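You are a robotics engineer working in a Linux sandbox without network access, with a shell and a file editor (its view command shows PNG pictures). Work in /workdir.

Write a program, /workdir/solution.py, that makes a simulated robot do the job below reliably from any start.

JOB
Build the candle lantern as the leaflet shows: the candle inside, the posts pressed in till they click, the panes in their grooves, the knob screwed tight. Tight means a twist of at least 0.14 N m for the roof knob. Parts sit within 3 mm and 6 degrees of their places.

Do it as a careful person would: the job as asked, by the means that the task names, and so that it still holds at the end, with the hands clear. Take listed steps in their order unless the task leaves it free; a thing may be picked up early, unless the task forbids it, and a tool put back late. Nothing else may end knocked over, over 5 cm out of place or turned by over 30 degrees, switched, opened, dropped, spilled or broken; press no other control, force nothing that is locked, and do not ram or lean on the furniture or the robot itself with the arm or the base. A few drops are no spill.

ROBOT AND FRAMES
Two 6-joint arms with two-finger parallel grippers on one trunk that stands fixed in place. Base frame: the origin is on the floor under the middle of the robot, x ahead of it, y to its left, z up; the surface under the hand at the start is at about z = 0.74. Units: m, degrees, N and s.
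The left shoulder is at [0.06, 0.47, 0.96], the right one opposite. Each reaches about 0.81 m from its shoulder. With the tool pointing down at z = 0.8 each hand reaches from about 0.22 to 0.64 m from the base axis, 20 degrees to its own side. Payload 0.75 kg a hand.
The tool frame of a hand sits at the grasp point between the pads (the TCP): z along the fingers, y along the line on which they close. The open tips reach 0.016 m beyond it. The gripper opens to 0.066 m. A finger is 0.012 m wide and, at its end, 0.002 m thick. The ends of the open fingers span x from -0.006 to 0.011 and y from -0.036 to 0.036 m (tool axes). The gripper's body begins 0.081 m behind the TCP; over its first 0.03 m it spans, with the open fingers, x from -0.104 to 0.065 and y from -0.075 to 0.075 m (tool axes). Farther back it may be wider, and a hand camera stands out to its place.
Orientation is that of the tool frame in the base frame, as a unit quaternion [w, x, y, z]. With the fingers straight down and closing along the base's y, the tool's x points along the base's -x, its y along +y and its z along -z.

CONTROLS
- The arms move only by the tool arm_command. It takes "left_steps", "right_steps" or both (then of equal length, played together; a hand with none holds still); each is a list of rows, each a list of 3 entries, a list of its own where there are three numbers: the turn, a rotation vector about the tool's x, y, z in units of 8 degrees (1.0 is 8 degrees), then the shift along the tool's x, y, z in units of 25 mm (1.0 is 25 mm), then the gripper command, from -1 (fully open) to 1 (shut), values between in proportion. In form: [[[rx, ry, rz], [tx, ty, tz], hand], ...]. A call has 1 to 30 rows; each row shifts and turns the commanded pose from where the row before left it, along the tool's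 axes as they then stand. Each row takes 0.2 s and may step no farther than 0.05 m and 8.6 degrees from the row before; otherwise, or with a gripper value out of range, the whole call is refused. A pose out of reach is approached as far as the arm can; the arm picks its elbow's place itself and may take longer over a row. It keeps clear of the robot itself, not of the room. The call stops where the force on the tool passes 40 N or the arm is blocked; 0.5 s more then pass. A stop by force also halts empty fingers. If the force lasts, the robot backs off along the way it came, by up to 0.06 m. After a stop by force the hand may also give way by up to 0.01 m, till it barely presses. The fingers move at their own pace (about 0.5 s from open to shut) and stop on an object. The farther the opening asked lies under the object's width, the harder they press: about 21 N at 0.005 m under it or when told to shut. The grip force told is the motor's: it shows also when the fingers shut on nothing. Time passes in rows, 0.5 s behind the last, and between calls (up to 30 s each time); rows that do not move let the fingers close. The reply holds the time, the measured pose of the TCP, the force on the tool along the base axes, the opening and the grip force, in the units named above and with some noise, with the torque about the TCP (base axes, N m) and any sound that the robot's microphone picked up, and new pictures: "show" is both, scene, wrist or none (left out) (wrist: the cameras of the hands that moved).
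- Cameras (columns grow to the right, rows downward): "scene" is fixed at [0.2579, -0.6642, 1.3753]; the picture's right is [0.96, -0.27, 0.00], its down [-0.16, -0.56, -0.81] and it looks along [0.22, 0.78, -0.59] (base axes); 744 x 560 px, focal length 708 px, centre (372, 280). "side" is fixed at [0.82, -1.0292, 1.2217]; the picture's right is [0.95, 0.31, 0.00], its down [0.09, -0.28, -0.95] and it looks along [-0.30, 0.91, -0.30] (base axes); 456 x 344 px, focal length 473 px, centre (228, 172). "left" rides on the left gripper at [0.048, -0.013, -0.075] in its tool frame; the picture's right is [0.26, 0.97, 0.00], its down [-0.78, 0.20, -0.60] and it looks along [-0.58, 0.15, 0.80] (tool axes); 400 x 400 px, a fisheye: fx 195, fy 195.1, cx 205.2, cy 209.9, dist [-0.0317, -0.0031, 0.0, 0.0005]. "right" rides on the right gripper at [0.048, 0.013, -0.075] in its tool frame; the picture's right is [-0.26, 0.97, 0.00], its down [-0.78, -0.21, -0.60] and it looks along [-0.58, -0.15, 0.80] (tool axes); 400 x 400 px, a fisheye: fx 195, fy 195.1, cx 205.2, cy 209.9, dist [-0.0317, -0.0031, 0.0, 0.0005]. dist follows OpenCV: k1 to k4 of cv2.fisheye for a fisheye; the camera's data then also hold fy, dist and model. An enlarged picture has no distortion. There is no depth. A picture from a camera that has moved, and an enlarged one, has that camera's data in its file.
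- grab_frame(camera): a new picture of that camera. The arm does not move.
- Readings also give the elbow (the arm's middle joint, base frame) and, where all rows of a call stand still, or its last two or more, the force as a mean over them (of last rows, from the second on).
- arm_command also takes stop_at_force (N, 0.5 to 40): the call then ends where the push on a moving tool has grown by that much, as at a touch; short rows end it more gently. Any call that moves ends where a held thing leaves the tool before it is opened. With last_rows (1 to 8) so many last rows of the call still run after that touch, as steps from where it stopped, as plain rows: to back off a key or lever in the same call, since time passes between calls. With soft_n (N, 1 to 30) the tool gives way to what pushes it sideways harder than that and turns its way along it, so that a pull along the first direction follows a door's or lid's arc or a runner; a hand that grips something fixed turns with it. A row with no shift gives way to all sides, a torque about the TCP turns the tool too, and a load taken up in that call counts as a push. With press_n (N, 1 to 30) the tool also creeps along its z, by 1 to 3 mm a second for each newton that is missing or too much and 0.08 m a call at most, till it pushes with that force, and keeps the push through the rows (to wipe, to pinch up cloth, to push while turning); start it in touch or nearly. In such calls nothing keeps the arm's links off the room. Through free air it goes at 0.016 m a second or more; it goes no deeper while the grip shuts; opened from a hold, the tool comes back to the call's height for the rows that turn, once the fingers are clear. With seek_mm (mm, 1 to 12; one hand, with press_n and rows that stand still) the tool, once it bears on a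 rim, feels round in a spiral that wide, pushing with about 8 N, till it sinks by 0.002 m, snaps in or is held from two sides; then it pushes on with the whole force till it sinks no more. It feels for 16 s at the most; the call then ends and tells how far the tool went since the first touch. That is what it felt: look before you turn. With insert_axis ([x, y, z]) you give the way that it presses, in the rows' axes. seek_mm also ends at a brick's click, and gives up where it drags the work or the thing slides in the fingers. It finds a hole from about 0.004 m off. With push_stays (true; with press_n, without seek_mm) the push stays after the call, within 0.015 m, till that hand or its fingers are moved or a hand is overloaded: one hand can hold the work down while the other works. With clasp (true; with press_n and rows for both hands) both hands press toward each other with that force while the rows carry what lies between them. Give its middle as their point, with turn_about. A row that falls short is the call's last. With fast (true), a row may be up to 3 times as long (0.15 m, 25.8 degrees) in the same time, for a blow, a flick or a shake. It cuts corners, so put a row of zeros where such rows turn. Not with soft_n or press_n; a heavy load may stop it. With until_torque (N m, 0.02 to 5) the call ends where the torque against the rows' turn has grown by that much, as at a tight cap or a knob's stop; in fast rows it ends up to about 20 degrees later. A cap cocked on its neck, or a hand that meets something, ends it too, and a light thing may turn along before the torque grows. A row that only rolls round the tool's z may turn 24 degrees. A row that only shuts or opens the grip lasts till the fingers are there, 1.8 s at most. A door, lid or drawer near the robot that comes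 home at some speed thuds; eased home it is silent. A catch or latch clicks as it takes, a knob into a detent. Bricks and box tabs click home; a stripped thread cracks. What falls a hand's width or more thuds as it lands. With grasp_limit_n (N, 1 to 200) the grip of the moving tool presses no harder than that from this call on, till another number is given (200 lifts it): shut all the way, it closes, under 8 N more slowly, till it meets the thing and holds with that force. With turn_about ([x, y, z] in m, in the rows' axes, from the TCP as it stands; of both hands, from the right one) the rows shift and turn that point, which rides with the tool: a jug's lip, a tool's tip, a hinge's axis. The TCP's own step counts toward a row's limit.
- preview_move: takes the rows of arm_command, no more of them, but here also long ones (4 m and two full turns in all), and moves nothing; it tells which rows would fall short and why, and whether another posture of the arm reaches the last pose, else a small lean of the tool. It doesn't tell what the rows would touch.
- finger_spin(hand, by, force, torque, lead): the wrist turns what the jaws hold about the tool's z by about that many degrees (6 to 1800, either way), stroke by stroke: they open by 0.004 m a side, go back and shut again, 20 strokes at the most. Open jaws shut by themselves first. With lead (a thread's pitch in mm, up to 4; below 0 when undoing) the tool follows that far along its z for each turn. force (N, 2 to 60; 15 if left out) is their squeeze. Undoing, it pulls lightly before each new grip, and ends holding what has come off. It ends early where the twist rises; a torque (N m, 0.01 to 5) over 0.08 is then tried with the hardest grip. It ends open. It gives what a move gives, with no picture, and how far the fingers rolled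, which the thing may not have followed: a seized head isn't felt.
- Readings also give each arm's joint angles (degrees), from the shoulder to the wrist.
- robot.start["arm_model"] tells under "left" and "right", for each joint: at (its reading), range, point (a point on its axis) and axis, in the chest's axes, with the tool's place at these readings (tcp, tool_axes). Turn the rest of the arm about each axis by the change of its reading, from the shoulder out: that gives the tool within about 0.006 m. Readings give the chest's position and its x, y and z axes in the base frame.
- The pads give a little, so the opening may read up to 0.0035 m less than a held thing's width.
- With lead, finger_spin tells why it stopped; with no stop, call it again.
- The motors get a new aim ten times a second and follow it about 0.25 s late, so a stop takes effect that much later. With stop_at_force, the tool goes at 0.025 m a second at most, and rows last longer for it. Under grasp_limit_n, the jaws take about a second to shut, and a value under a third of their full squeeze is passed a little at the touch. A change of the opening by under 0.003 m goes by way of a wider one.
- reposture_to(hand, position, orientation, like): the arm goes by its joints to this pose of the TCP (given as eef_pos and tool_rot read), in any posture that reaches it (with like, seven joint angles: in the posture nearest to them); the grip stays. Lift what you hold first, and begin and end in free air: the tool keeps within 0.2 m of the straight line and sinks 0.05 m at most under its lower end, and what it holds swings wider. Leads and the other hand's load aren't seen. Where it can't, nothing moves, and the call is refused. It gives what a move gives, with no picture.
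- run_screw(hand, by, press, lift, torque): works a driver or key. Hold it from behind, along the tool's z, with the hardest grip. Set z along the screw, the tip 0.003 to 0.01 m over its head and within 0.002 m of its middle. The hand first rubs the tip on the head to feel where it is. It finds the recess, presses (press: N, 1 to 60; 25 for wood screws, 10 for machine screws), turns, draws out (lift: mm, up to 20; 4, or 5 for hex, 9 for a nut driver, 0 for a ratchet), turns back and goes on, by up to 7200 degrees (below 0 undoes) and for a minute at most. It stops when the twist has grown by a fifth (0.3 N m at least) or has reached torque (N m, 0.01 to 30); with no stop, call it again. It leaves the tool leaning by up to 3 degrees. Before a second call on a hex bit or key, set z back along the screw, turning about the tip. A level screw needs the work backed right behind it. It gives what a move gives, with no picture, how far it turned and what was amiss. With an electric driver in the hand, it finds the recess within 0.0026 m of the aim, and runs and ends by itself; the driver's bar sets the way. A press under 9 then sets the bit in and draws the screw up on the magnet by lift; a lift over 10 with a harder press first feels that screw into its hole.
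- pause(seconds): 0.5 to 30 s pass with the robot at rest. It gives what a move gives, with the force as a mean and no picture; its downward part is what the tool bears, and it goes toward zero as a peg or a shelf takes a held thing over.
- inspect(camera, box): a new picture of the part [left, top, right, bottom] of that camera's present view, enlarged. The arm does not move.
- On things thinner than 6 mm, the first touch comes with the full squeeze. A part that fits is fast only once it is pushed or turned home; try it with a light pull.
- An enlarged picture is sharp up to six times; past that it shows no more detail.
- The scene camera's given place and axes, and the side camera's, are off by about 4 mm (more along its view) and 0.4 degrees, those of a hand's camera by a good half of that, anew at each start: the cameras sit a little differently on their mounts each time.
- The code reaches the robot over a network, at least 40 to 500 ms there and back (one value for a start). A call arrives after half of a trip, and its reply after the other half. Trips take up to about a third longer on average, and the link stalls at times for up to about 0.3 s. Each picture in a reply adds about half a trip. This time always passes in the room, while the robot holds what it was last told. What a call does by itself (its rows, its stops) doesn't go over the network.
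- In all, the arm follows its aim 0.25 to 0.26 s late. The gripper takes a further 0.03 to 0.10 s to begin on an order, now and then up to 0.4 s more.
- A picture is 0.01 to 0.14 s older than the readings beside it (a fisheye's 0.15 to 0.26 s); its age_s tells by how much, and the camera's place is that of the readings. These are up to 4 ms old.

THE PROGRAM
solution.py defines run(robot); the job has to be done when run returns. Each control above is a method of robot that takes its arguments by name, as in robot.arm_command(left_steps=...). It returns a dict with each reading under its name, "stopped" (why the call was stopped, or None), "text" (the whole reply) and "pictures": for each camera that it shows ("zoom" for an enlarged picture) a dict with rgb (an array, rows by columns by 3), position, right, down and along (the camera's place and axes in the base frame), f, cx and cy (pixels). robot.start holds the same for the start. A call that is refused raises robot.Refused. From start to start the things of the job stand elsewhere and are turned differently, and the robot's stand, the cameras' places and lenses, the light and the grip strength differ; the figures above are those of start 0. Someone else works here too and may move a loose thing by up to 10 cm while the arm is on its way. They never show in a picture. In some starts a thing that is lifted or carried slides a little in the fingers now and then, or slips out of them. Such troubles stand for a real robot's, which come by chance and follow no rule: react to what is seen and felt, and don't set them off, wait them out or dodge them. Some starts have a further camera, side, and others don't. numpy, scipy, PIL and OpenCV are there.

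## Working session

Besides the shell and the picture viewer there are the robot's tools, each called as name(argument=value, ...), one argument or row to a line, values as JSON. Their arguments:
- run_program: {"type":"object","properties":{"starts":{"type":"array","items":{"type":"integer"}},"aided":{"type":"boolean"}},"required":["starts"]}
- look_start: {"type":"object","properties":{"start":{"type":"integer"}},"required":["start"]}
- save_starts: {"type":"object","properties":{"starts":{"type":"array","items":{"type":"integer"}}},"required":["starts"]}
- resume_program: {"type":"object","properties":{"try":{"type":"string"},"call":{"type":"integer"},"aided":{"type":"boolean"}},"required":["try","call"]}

Start 0 reads:
t: 0.0
left_eef_pos: [0.4317, 0.4145, 0.9789]
left_tool_rot: [-0.007, -0.001, 1.0, 0.0]
left_contact_force: [0.3, -0.5, 1.0]
left_torque: [0.0, 0.03, 0.0]
left_gripper_width: 0.0659
left_gripper_force: 0.0
left_joint angles: [8.5, 5.5, 0.0, 98.9, 0.1, 76.5, 8.5]
left_elbow: [0.1494, 0.4563, 1.2524]
right_eef_pos: [0.2862, -0.0337, 1.039]
right_tool_rot: [-0.004, -0.003, 1.0, -0.008]
right_contact_force: [0.0, 0.0, 0.1]
right_torque: [-0.02, -0.03, -0.02]
right_gripper_width: 0.0663
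right_gripper_force: 0.0
right_joint angles: [62.6, 29.2, 0.0, 52.1, 0.1, 99.8, 62.3]
right_elbow: [0.153, -0.2941, 1.1932]
chest position: [0.0, -0.0001, 0.9601]
chest axes: [[1.0, 0.0004, 0.0], [-0.0004, 1.0, 0.0], [0.0, 0.0, 1.0]]
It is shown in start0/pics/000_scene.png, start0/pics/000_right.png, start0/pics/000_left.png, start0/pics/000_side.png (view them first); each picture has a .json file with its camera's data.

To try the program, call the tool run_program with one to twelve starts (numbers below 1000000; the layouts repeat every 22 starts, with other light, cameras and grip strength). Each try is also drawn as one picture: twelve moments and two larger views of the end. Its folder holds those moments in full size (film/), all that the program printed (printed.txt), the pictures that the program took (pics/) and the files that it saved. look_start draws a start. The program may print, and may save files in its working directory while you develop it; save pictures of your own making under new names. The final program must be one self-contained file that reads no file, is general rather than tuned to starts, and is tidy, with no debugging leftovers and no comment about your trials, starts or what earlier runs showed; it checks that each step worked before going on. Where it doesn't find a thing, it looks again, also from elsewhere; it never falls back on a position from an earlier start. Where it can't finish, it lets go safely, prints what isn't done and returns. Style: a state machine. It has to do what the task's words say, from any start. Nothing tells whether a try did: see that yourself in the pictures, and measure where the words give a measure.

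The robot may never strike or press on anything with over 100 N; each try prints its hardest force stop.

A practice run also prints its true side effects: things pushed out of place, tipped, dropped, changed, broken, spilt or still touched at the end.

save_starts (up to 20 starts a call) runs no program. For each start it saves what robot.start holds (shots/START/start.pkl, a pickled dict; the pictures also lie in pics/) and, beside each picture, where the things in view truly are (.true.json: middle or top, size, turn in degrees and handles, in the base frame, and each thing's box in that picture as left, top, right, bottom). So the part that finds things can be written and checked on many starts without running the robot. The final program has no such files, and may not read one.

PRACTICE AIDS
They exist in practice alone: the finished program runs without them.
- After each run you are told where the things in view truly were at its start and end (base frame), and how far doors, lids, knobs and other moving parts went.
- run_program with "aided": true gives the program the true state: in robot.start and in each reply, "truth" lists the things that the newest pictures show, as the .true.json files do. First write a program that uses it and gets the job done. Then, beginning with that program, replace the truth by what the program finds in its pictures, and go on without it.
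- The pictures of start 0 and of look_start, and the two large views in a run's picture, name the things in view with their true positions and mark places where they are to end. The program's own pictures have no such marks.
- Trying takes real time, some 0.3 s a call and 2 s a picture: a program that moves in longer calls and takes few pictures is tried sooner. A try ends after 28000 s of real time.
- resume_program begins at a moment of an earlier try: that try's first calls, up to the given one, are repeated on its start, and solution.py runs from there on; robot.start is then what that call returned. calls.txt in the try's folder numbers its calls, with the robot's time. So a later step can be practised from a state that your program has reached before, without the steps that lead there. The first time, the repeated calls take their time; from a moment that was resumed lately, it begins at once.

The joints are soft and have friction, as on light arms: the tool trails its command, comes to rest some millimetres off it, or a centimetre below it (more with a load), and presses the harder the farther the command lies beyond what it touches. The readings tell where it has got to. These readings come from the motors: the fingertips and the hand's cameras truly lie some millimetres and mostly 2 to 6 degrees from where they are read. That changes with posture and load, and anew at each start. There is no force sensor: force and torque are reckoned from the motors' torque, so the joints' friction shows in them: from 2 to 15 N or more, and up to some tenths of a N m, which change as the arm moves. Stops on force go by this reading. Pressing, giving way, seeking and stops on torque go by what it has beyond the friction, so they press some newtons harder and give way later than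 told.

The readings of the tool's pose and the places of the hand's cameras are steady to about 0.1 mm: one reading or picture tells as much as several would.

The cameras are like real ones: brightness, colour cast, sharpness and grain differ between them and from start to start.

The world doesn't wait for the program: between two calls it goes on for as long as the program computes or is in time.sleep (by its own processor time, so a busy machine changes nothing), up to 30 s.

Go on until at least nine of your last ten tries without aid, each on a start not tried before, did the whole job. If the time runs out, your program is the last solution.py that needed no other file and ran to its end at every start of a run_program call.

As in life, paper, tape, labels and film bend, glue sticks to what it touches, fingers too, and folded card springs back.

```bash
cd /workdir; ls -laR . | head -50; nproc; free -g; python3 -c "import cv2, numpy, scipy; print(cv2.__version__, numpy.__version__, scipy.__version__)"; cat start0/pics/*.json
```

```text
.:
total 16
drwxr-xr-x  4 agent agent 4096 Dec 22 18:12 .
drwxr-xr-x 22 root  root  4096 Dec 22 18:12 ..
drwxr-xr-x  2 agent agent 4096 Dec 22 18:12 pics
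drwxr-xr-x  3 agent agent 4096 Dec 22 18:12 start0

./pics:
total 8
drwxr-xr-x 2 agent agent 4096 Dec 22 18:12 .
drwxr-xr-x 4 agent agent 4096 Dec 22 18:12 ..

./start0:
total 12
drwxr-xr-x 3 agent agent 4096 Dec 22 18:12 .
drwxr-xr-x 4 agent agent 4096 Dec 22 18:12 ..
drwxr-xr-x 2 agent agent 4096 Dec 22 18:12 pics

./start0/pics:
total 1252
drwxr-xr-x 2 agent agent   4096 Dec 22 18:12 .
drwxr-xr-x 3 agent agent   4096 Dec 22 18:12 ..
-rw-r--r-- 1 agent agent    270 Jan  1  1970 000_left.json
-rw-r--r-- 1 agent agent 206644 Jan  1  1970 000_left.png
-rw-r--r-- 1 agent agent    275 Jan  1  1970 000_right.json
-rw-r--r-- 1 agent agent 220293 Jan  1  1970 000_right.png
-rw-r--r-- 1 agent agent    197 Jan  1  1970 000_scene.json
-rw-r--r-- 1 agent agent 569353 Jan  1  1970 000_scene.png
-rw-r--r-- 1 agent agent    194 Jan  1  1970 000_side.json
-rw-r--r-- 1 agent agent 251598 Jan  1  1970 000_side.png
2
               total        used        free      shared  buff/cache   available
Mem:               3           0           3           0           0           3
Swap:              0           0           0
4.12.0 2.3.5 1.16.1
{"position": [0.3854, 0.402, 1.0552], "right": [-0.257, 0.9664, 0.0045], "down": [0.7833, 0.2056, 0.5867], "along": [0.5661, 0.1543, -0.8098], "f": 195.0, "cx": 205.2, "cy": 209.9, "fy": 195.1, "dist": [-0.0317, -0.0031, 0.0, 0.0005], "model": "fisheye", "age_s": 0.213}{"position": [0.2386, -0.0201, 1.1132], "right": [0.2512, 0.9678, -0.0159], "down": [0.7818, -0.1932, 0.5929], "along": [0.5708, -0.1613, -0.8051], "f": 195.0, "cx": 205.2, "cy": 209.9, "fy": 195.1, "dist": [-0.0317, -0.0031, 0.0, 0.0005], "model": "fisheye", "age_s": 0.253}{"position": [0.2579, -0.6642, 1.3753], "right": [0.962, -0.2731, 0.0], "down": [-0.1602, -0.5645, -0.8098], "along":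 [0.2211, 0.779, -0.5868], "f": 708.4, "cx": 372.0, "cy": 280.0, "age_s": 0.026}{"position": [0.82, -1.0292, 1.2217], "right": [0.9497, 0.3131, 0.0], "down": [0.094, -0.285, -0.9539], "along": [-0.2987, 0.9059, -0.3001], "f": 472.6, "cx": 228.0, "cy": 172.0, "age_s": 0.044}
```

View /workdir/start0/pics/000_scene.png

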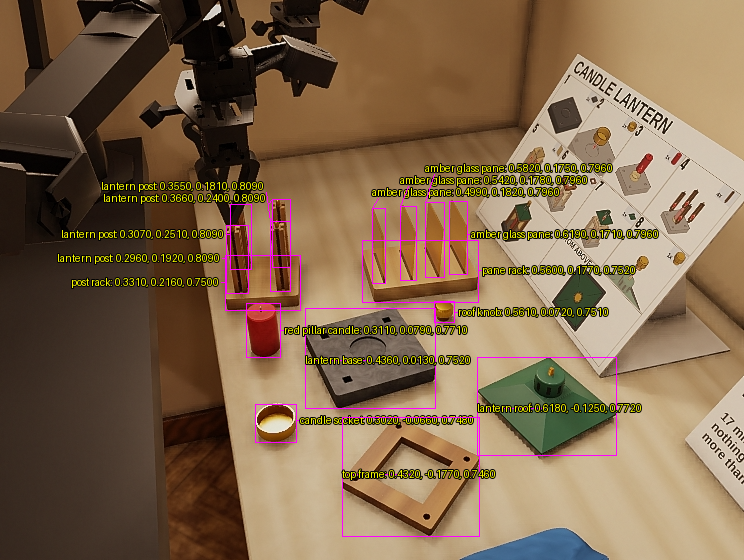

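View /workdir/start0/pics/000_right.png

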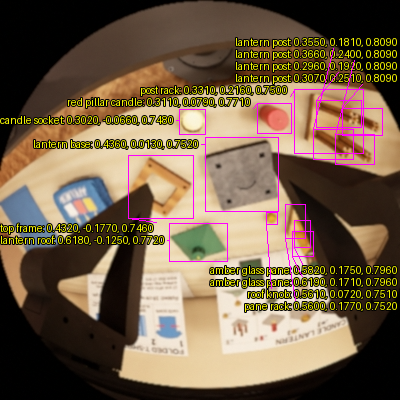

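View /workdir/start0/pics/000_left.png

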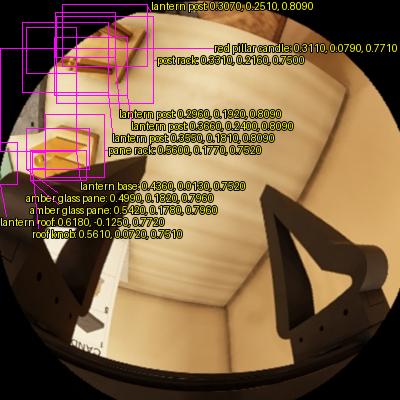

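View /workdir/start0/pics/000_side.png

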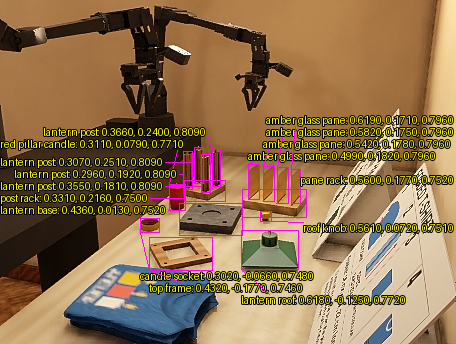

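save_starts(
  starts=[0,1,2,3,4,5,6,7,8,9,10,11,12,13,14,15,16,17,18,19],
)

```text
shots/0: start.pkl, pics/000_scene.true.json, pics/000_right.true.json, pics/000_left.true.json, pics/000_side.true.json
shots/1: start.pkl, pics/000_scene.true.json, pics/000_right.true.json, pics/000_left.true.json, pics/000_side.true.json
shots/2: start.pkl, pics/000_scene.true.json, pics/000_right.true.json, pics/000_left.true.json, pics/000_side.true.json
shots/3: start.pkl, pics/000_scene.true.json, pics/000_right.true.json, pics/000_left.true.json, pics/000_side.true.json
shots/4: start.pkl, pics/000_scene.true.json, pics/000_right.true.json, pics/000_left.true.json, pics/000_side.true.json
shots/5: start.pkl, pics/000_scene.true.json, pics/000_right.true.json, pics/000_left.true.json, pics/000_side.true.json
shots/6: start.pkl, pics/000_scene.true.json, pics/000_right.true.json, pics/000_left.true.json, pics/000_side.true.json
shots/7: start.pkl, pics/000_scene.true.json, pics/000_right.true.json, pics/000_left.true.json, pics/000_side.true.json
shots/8: start.pkl, pics/000_scene.true.json, pics/000_right.true.json, pics/000_left.true.json, pics/000_side.true.json
shots/9: start.pkl, pics/000_scene.true.json, pics/000_right.true.json, pics/000_left.true.json, pics/000_side.true.json
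shots/10: start.pkl, pics/000_scene.true.json, pics/000_right.true.json, pics/000_left.true.json, pics/000_side.true.json
shots/11: start.pkl, pics/000_scene.true.json, pics/000_right.true.json, pics/000_left.true.json, pics/000_side.true.json
shots/12: start.pkl, pics/000_scene.true.json, pics/000_right.true.json, pics/000_left.true.json, pics/000_side.true.json
shots/13: start.pkl, pics/000_scene.true.json, pics/000_right.true.json, pics/000_left.true.json, pics/000_side.true.json
shots/14: start.pkl, pics/000_scene.true.json, pics/000_right.true.json, pics/000_left.true.json, pics/000_side.true.json
shots/15: start.pkl, pics/000_scene.true.json, pics/000_right.true.json, pics/000_left.true.json, pics/000_side.true.json
shots/16: start.pkl, pics/000_scene.true.json, pics/000_right.true.json, pics/000_left.true.json, pics/000_side.true.json
shots/17: start.pkl, pics/000_scene.true.json, pics/000_right.true.json, pics/000_left.true.json, pics/000_side.true.json
shots/18: start.pkl, pics/000_scene.true.json, pics/000_right.true.json, pics/000_left.true.json, pics/000_side.true.json
shots/19: start.pkl, pics/000_scene.true.json, pics/000_right.true.json, pics/000_left.true.json, pics/000_side.true.json
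```

```bash
cd /workdir; cat > solution.py <<'E'
def run(robot):
    print(robot.start.keys())
    print(robot.start.get('text'))
    print(robot.start['arm_model'])
    print(robot.start.get('truth'))
    for box in ([470,50,744,380],[530,80,650,200],[610,110,744,240],[480,140,600,260],[560,180,700,320],[520,230,660,370],[295,295,445,415],[205,185,315,315],[355,185,490,310],[470,345,625,465],[335,410,490,545],[235,295,305,450],[420,290,470,330]):
        r=robot.inspect(camera='scene',box=box)
        print({k:v for k,v in r['pictures']['zoom'].items() if k!='rgb'}, r['pictures']['zoom']['rgb'].shape)
    print(r)
E
```

```text
(no output)
```

run_program(
  starts=[0],
  aided=true,
)

```text
start 0: the program ran to its end; ended at 3 s after 13 calls; force stops 0; side effects: none; picture: runs/002_start0/film.png
truly, at the start (base frame, m): lantern base middle [0.436, 0.013, 0.752], turned -84.0 degrees; candle socket middle [0.302, -0.066, 0.748], turned 42.0 degrees; red pillar candle middle [0.311, 0.079, 0.771], turned 78.0 degrees; amber glass pane middle [0.499, 0.182, 0.796], turned -95.0 degrees; amber glass pane middle [0.542, 0.178, 0.796], turned -95.0 degrees; amber glass pane middle [0.582, 0.175, 0.796], turned -95.0 degrees; amber glass pane middle [0.619, 0.171, 0.796], turned -95.0 degrees; top frame middle [0.432, -0.177, 0.746], turned 41.0 degrees; lantern roof middle [0.618, -0.125, 0.772], turned -75.0 degrees; lantern post middle [0.307, 0.251, 0.809], turned -101.0 degrees; lantern post middle [0.296, 0.192, 0.809], turned -101.0 degrees; lantern post middle [0.366, 0.24, 0.809], turned -101.0 degrees; lantern post middle [0.355, 0.181, 0.809], turned -101.0 degrees; roof knob middle [0.561, 0.072, 0.751], turned -149.0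 degrees; post rack middle [0.331, 0.216, 0.75], turned -101.0 degrees; pane rack middle [0.56, 0.177, 0.752], turned -95.0 degrees
truly, at the end (base frame, m): lantern base middle [0.436, 0.013, 0.752], turned -84.0 degrees; candle socket middle [0.302, -0.066, 0.748], turned 42.0 degrees; red pillar candle middle [0.311, 0.079, 0.771], turned 78.0 degrees; amber glass pane middle [0.499, 0.182, 0.796], turned -95.0 degrees; amber glass pane middle [0.542, 0.178, 0.796], turned -95.0 degrees; amber glass pane middle [0.582, 0.175, 0.796], turned -95.0 degrees; amber glass pane middle [0.619, 0.171, 0.796], turned -95.0 degrees; top frame middle [0.432, -0.177, 0.746], turned 41.0 degrees; lantern roof middle [0.618, -0.125, 0.772], turned -75.0 degrees; lantern post middle [0.307, 0.251, 0.809], turned -101.0 degrees; lantern post middle [0.296, 0.192, 0.809], turned -101.0 degrees; lantern post middle [0.366, 0.24, 0.809], turned -101.0 degrees; lantern post middle [0.355, 0.181, 0.809], turned -101.0 degrees; roof knob middle [0.561, 0.072, 0.751], turned -149.0 degrees; post rack middle [0.331, 0.216, 0.75], turned -101.0 degrees; pane rack middle [0.56, 0.177, 0.752], turned -95.0 degrees
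 'tilt': 0, 'foot_top_z': [0.74, 0.752]}, {'name': 'lantern roof', 'centre': [0.618, -0.125, 0.772], 'size': [0.116, 0.116, 0.064], 'yaw': -75.0, 'tilt': 0, 'foot_top_z': [0.74, 0.804]}, {'name': 'lantern post', 'centre': [0.307, 0.251, 0.809], 'size': [0.018, 0.018, 0.123], 'yaw': -101.0, 'tilt': 0, 'foot_top_z': [0.748, 0.871]}, {'name': 'lantern post', 'centre': [0.296, 0.192, 0.809], 'size': [0.018, 0.018, 0.123], 'yaw': -101.0, 'tilt': 0, 'foot_top_z': [0.748, 0.871]}, {'name': 'lantern post', 'centre': [0.366, 0.24, 0.809], 'size': [0.018, 0.018, 0.123], 'yaw': -101.0, 'tilt': 0, 'foot_top_z': [0.748, 0.871]}, {'name': 'lantern post', 'centre': [0.355, 0.181, 0.809], 'size': [0.018, 0.018, 0.123], 'yaw': -101.0, 'tilt': 0, 'foot_top_z': [0.748, 0.871]}, {'name': 'roof knob', 'centre': [0.561, 0.072, 0.751], 'size': [0.027, 0.027, 0.023], 'yaw': -149.0, 'tilt': 0, 'foot_top_z': [0.74, 0.763]}, {'name': 'post rack', 'centre': [0.331, 0.216, 0.75], 'size': [0.104, 0.104, 0.02], 'yaw': -101.0, 'tilt': 0, 'foot_top_z': [0.74, 0.76]}, {'name': 'pane rack', 'centre': [0.56, 0.177, 0.752], 'size': [0.104, 0.156, 0.024], 'yaw': -95.0, 'tilt': 0, 'foot_top_z': [0.74, 0.764]}], 'pictures': {'zoom': {'position': array([ 0.2579, -0.6642,  1.3753]), 'right': array([ 0.962 , -0.2731,  0.    ]), 'down': array([-0.1602, -0.5645, -0.8098]), 'along': array([ 0.2211,  0.779 , -0.5868]), 'f': 9917.3, 'cx': -650.0, 'cy': -140.0, 'age_s': 0.027, 'rgb': array([[[129,  81,  37],
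        [130,  81,  38],
        [127,  79,  35],
        ...,
        [ 88,  52,  22],
        [ 86,  52,  21],
        [ 85,  52,  21]],

       [[129,  80,  37],
        [130,  81,  38],
        [127,  79,  36],
        ...,
        [ 86,  51,  20],
        [ 86,  52,  22],
        [ 84,  50,  20]],

       [[128,  79,  35],
        [128,  79,  35],
        [126,  78,  35],
        ...,
        [ 85,  50,  20],
        [ 83,  49,  20],
        [ 83,  49,  21]],

       ...,

       [[189, 164, 127],
        [188, 163, 125],
        [189, 164, 126],
        ...,
        [197, 175, 139],
        [196, 174, 138],
        [196, 173, 138]],

       [[190, 165, 127],
        [190, 165, 126],
        [188, 164, 125],
        ...,
        [195, 173, 138],
        [196, 174, 139],
        [197, 175, 139]],

       [[191, 166, 128],
        [190, 165, 127],
        [189, 164, 126],
        ...,
        [196, 174, 140],
        [195, 173, 138],
        [197, 175, 139]]], shape=(560, 744, 3), dtype=uint8)}}}
```

```bash
cd /workdir; ls -R runs | head -80; head -c 7000 runs/002_start0/printed.txt; echo; cat shots/0/pics/000_scene.true.json; ls shots/0/pics; cat runs/002_start0/calls.txt
```

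```text
runs:
002_start0

runs/002_start0:
calls.txt
film
film.png
pics
printed.txt
solution.py

runs/002_start0/film:
00_0s.png
01_0s.png
02_0s.png
03_0s.png
04_0s.png
05_0s.png
06_3s.png
07_3s.png
08_3s.png
09_3s.png
10_3s.png
11_3s.png

runs/002_start0/pics:
000_left.json
000_left.png
000_right.json
000_right.png
000_scene.json
000_scene.png
000_side.json
000_side.png
001_zoom.json
001_zoom.png
002_zoom.json
002_zoom.png
003_zoom.json
003_zoom.png
004_zoom.json
004_zoom.png
005_zoom.json
005_zoom.png
006_zoom.json
006_zoom.png
007_zoom.json
007_zoom.png
008_zoom.json
008_zoom.png
009_zoom.json
009_zoom.png
010_zoom.json
010_zoom.png
011_zoom.json
011_zoom.png
012_zoom.json
012_zoom.png
013_zoom.json
013_zoom.png
dict_keys(['stopped', 'text', 't', 'left_eef_pos', 'left_tool_rot', 'left_contact_force', 'left_torque', 'left_gripper_width', 'left_gripper_force', 'left_joint angles', 'left_elbow', 'right_eef_pos', 'right_tool_rot', 'right_contact_force', 'right_torque', 'right_gripper_width', 'right_gripper_force', 'right_joint angles', 'right_elbow', 'chest position', 'chest axes', 'truth', 'pictures', 'arm_model'])
t: 0.0
left_eef_pos: [0.4317, 0.4145, 0.9789]
left_tool_rot: [-0.007, -0.001, 1.0, 0.0]
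left_contact_force: [0.3, -0.5, 1.0]
left_torque: [0.0, 0.03, 0.0]
left_gripper_width: 0.0659
left_gripper_force: 0.0
left_joint angles: [8.5, 5.5, 0.0, 98.9, 0.1, 76.5, 8.5]
left_elbow: [0.1494, 0.4563, 1.2524]
right_eef_pos: [0.2862, -0.0337, 1.039]
right_tool_rot: [-0.004, -0.003, 1.0, -0.008]
right_contact_force: [0.0, 0.0, 0.1]
right_torque: [-0.02, -0.03, -0.02]
right_gripper_width: 0.0663
right_gripper_force: 0.0
right_joint angles: [62.6, 29.2, 0.0, 52.1, 0.1, 99.8, 62.3]
right_elbow: [0.153, -0.2941, 1.1932]
chest position: [0.0, -0.0001, 0.9601]
chest axes: [[1.0, 0.0004, 0.0], [-0.0004, 1.0, 0.0], [0.0, 0.0, 1.0]]
{'left': {'at': [8.48, 5.48, 0.0, 98.86, 0.09, 76.46, 8.46], 'range': [[-175.0, 175.0], [-104.0, 70.0], [0.0, 0.0], [2.0, 178.0], [-175.0, 175.0], [-105.0, 126.0], [-175.0, 175.0]], 'point': [[0.06, 0.47, -0.0481], [0.06, 0.47, 0.0], [0.06, 0.47, 0.0], [0.147, 0.457, 0.2929], [0.3386, 0.4284, 0.2434], [0.4344, 0.4141, 0.2187], [0.433, 0.4142, 0.1139]], 'axis': [[0.0, 0.0, -1.0], [0.1475, 0.9891, 0.0], [0.0, 0.0, 0.0], [0.1475, 0.9891, 0.0], [-0.9583, 0.1429, 0.2476], [0.1472, 0.9891, -0.0015], [0.0139, -0.0006, 0.9999]], 'slides': [False, False, False, False, False, False, False], 'tcp': [0.4317, 0.4143, 0.0189], 'tool_axes': [[-0.9999, -0.0008, 0.0131], [-0.0008, 1.0, 0.0006], [-0.0131, 0.0006, -0.9999]]}, 'right': {'at': [62.57, 29.17, 0.0, 52.06, 0.07, 99.78, 62.28], 'range': [[-175.0, 175.0], [-104.0, 70.0], [0.0, 0.0], [2.0, 178.0], [-175.0, 175.0], [-105.0, 126.0], [-175.0, 175.0]], 'point': [[0.06, -0.47, -0.048], [0.06, -0.47, 0.0], [0.06, -0.47, 0.0], [0.1513, -0.2941, 0.2329], [0.2424, -0.1186, 0.2634], [0.2879, -0.0309, 0.2787], [0.2869, -0.0325, 0.174]], 'axis': [[0.0, 0.0, 1.0], [-0.8876, 0.4607, 0.0], [0.0, 0.0, 0.0], [-0.8876, 0.4607,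 0.0], [0.4553, 0.8772, 0.1525], [-0.8876, 0.4605, 0.0012], [-0.0091, -0.0151, -0.9998]], 'slides': [False, False, False, False, False, False, False], 'tcp': [0.2862, -0.0339, 0.079], 'tool_axes': [[-1.0, -0.0044, 0.0084], [-0.0046, 0.9999, -0.015], [-0.0083, -0.0151, -0.9999]]}}
[{'name': 'lantern base', 'centre': [0.436, 0.013, 0.752], 'size': [0.132, 0.132, 0.024], 'yaw': -84.0, 'tilt': 0, 'foot_top_z': [0.74, 0.764]}, {'name': 'candle socket', 'centre': [0.302, -0.066, 0.748], 'size': [0.046, 0.046, 0.016], 'yaw': 42.0, 'tilt': 0, 'foot_top_z': [0.74, 0.756]}, {'name': 'red pillar candle', 'centre': [0.311, 0.079, 0.771], 'size': [0.039, 0.039, 0.062], 'yaw': 78.0, 'tilt': 0, 'foot_top_z': [0.74, 0.802]}, {'name': 'amber glass pane', 'centre': [0.499, 0.182, 0.796], 'size': [0.077, 0.003, 0.1], 'yaw': -95.0, 'tilt': 2, 'foot_top_z': [0.746, 0.846]}, {'name': 'amber glass pane', 'centre': [0.542, 0.178, 0.796], 'size': [0.077, 0.003, 0.1], 'yaw': -95.0, 'tilt': 2, 'foot_top_z': [0.746, 0.846]}, {'name': 'amber glass pane', 'centre': [0.582, 0.175, 0.796], 'size': [0.077, 0.003, 0.1], 'yaw': -95.0, 'tilt': 2, 'foot_top_z': [0.746, 0.846]}, {'name': 'amber glass pane', 'centre': [0.619, 0.171, 0.796], 'size': [0.077, 0.003, 0.1], 'yaw': -95.0, 'tilt': 2, 'foot_top_z': [0.746, 0.846]}, {'name': 'top frame', 'centre': [0.432, -0.177, 0.746], 'size': [0.11, 0.11, 0.012], 'yaw': 41.0, 'tilt': 0, 'foot_top_z': [0.74, 0.752]}, {'name': 'lantern roof', 'centre': [0.618, -0.125, 0.772], 'size': [0.116, 0.116, 0.064], 'yaw': -75.0, 'tilt': 0, 'foot_top_z': [0.74, 0.804]}, {'name': 'lantern post', 'centre': [0.307, 0.251, 0.809], 'size': [0.018, 0.018, 0.123], 'yaw': -101.0, 'tilt': 0, 'foot_top_z': [0.748, 0.871]}, {'name': 'lantern post', 'centre': [0.296, 0.192, 0.809], 'size':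 [0.018, 0.018, 0.123], 'yaw': -101.0, 'tilt': 0, 'foot_top_z': [0.748, 0.871]}, {'name': 'lantern post', 'centre': [0.366, 0.24, 0.809], 'size': [0.018, 0.018, 0.123], 'yaw': -101.0, 'tilt': 0, 'foot_top_z': [0.748, 0.871]}, {'name': 'lantern post', 'centre': [0.355, 0.181, 0.809], 'size': [0.018, 0.018, 0.123], 'yaw': -101.0, 'tilt': 0, 'foot_top_z': [0.748, 0.871]}, {'name': 'roof knob', 'centre': [0.561, 0.072, 0.751], 'size': [0.027, 0.027, 0.023], 'yaw': -149.0, 'tilt': 0, 'foot_top_z': [0.74, 0.763]}, {'name': 'post rack', 'centre': [0.331, 0.216, 0.75], 'size': [0.104, 0.104, 0.02], 'yaw': -101.0, 'tilt': 0, 'foot_top_z': [0.74, 0.76]}, {'name': 'pane rack', 'centre': [0.56, 0.177, 0.752], 'size': [0.104, 0.156, 0.024], 'yaw': -95.0, 'tilt': 0, 'foot_top_z': [0.74, 0.764]}]
{'position': array([ 0.2579, -0.6642,  1.3753]), 'right': array([ 0.962 , -0.2731,  0.    ]), 'down': array([-0.1602, -0.5645, -0.8098]), 'along': array([ 0.2211,  0.779 , -0.5868]), 'f': 1202.1, 'cx': 112.7, 'cy': 390.3, 'age_s': 0.026} (560, 744, 3)
{'position': array([ 0.2579, -0.6642,  1.3753]), 'right': array([ 0.962 , -0.2731,  0.    ]), 'down': array([-0.1602, -0.5645, -0.8098]), 'along': array([ 0.2211,  0.779 , -0.5868]), 'f': 3305.8, 'cx': -645.3, 'cy': 933.3, 'age_s': 0.031} (560, 744, 3)
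{'position': array([ 0.2579, -0.6642,  1.3753]), 'right': array([ 0.962 , -0.2731,  0.    ]), 'down': array([-0.1602, -0.5645, -0.8098]), 'along': array([ 0.2211,  0.779 , -0.5868]), 'f': 3051.5, 'cx': -858.5, 'cy': 732.3, 'age_s': 0.017} (560, 744, 3)
{'position': array([ 0.2579, -0.6642,  1.3753]), 'right': array([ 0.962 , -0.2731,  0.    ]), 'down': array([-0.1602, -0.5645, -0.8098]), 'along': array([ 0.2211,  0.779 , -0.5868]), 'f': 3305.8, 'cx': -412.0, 'cy': 653.3, 'age_s': 0.036} (560, 744, 3)
{'position': array([ 0.2579, -0.6642,  1.3753]), 'right': array([ 0.962 , -0.2731,  0.    ]), 'down': array([-0.1602, -0.5645, -0.8098]), 'along': array([ 0.2211,  0.779 , -0.5868]), 'f': 2833.5, 'cx': -660.0, 'cy': 400.0, 'age_s': 0.045} (560, 744, 3)
{'position': array([ 0.2579, -0.6642,  1.3753]), 'right': array([ 0.962 , -0.2731,  0.    ]), 'down': array([-0.1602, -0.5645, -0.8098]), 'along': array([ 0.2211,  0.779 , -0.5868]), 'f': 2833.5, 'cx': -500.0, 'cy': 200.0, 'age_s': 0.041} (560, 744, 3)
{'position': array([ 0.2579, -0.6642,  1.3753]), 'right': array([ 0.962 , -0.2731,  0.    ]), 'down': array([-0.1602, -0.5645, -0.8098]), 'along': array([ 0.2211,  0.779 , -0.5868]), 'f': 3305.8, 'cx': 381.3, 'cy': -70.0, 'age_s': 0.026} (560, 744, 3)
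{'position': array([ 0.2579, -0.6642,  1.3753]), 'right': array([ 0.962 , -0.2731,  0.    ]), 'down': array([-0.1602, -0.5645, -0.8098]), 'along': array([ 0.2211,  0.779 , -0.5868]), 'f': 3051.5, 'cx': 854.5, 'cy': 409.2, 'age_s': 0.046} (560, 744, 3)
{'position': array([ 0.2579, -0.6642,  1.3753]), 'right': array([ 0.962 , -0.2731,  0.  
{"time_s": 0.0, "things": [{"name": "lantern base", "centre": [0.436, 0.013, 0.752], "size": [0.132, 0.132, 0.024], "yaw": -84.0, "tilt": 0, "foot_top_z": [0.74, 0.764], "box": [305, 308, 435, 408]}, {"name": "candle socket", "centre": [0.302, -0.066, 0.748], "size": [0.046, 0.046, 0.016], "yaw": 42.0, "tilt": 0, "foot_top_z": [0.74, 0.756], "box": [255, 404, 296, 442]}, {"name": "red pillar candle", "centre": [0.311, 0.079, 0.771], "size": [0.039, 0.039, 0.062], "yaw": 78.0, "tilt": 0, "foot_top_z": [0.74, 0.802], "box": [246, 303, 280, 357]}, {"name": "amber glass pane", "centre": [0.499, 0.182, 0.796], "size": [0.077, 0.003, 0.1], "yaw": -95.0, "tilt": 2, "foot_top_z": [0.746, 0.846], "box": [372, 208, 385, 283]}, {"name": "amber glass pane", "centre": [0.542, 0.178, 0.796], "size": [0.077, 0.003, 0.1], "yaw": -95.0, "tilt": 2, "foot_top_z": [0.746, 0.846], "box": [400, 206, 416, 280]}, {"name": "amber glass pane", "centre": [0.582, 0.175, 0.796], "size": [0.077, 0.003, 0.1], "yaw": -95.0, "tilt": 2, "foot_top_z": [0.746, 0.846], "box": [425, 202, 444, 277]}, {"name": "amber glass pane", "centre": [0.619, 0.171, 0.796], "size": [0.077, 0.003, 0.1], "yaw": -95.0, "tilt": 2, "foot_top_z": [0.746, 0.846], "box": [449, 201, 467, 274]}, {"name": "top frame", "centre": [0.432, -0.177, 0.746], "size": [0.11, 0.11, 0.012], "yaw": 41.0, "tilt": 0, "foot_top_z": [0.74, 0.752], "box": [342, 417, 479, 536]}, {"name": "lantern roof", "centre": [0.618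, -0.125, 0.772], "size": [0.116, 0.116, 0.064], "yaw": -75.0, "tilt": 0, "foot_top_z": [0.74, 0.804], "box": [477, 357, 616, 455]}, {"name": "lantern post", "centre": [0.307, 0.251, 0.809], "size": [0.018, 0.018, 0.123], "yaw": -101.0, "tilt": 0, "foot_top_z": [0.748, 0.871], "box": [230, 204, 251, 269]}, {"name": "lantern post", "centre": [0.296, 0.192, 0.809], "size": [0.018, 0.018, 0.123], "yaw": -101.0, "tilt": 0, "foot_top_z": [0.748, 0.871], "box": [226, 225, 248, 293]}, {"name": "lantern post", "centre": [0.366, 0.24, 0.809], "size": [0.018, 0.018, 0.123], "yaw": -101.0, "tilt": 0, "foot_top_z": [0.748, 0.871], "box": [272, 199, 290, 267]}, {"name": "lantern post", "centre": [0.355, 0.181, 0.809], "size": [0.018, 0.018, 0.123], "yaw": -101.0, "tilt": 0, "foot_top_z": [0.748, 0.871], "box": [270, 221, 290, 291]}, {"name": "roof knob", "centre": [0.561, 0.072, 0.751], "size": [0.027, 0.027, 0.023], "yaw": -149.0, "tilt": 0, "foot_top_z": [0.74, 0.763], "box": [434, 301, 454, 322]}, {"name": "post rack", "centre": [0.331, 0.216, 0.75], "size": [0.104, 0.104, 0.02], "yaw": -101.0, "tilt": 0, "foot_top_z": [0.74, 0.76], "box": [225, 255, 300, 310]}, {"name": "pane rack", "centre": [0.56, 0.177, 0.752], "size": [0.104, 0.156, 0.024], "yaw": -95.0, "tilt": 0, "foot_top_z": [0.74, 0.764], "box": [362, 240, 478, 302]}]}000_left.json
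000_left.png
000_left.true.json
000_right.json
000_right.png
000_right.true.json
000_scene.json
000_scene.png
000_scene.true.json
000_side.json
000_side.png
000_side.true.json
1 0.1 s inspect
2 0.3 s inspect
3 0.6 s inspect
4 0.8 s inspect
5 1.0 s inspect
6 1.2 s inspect
7 1.4 s inspect
8 1.7 s inspect
9 1.9 s inspect
10 2.1 s inspect
11 2.3 s inspect
12 2.5 s inspect
13 2.8 s inspect
```

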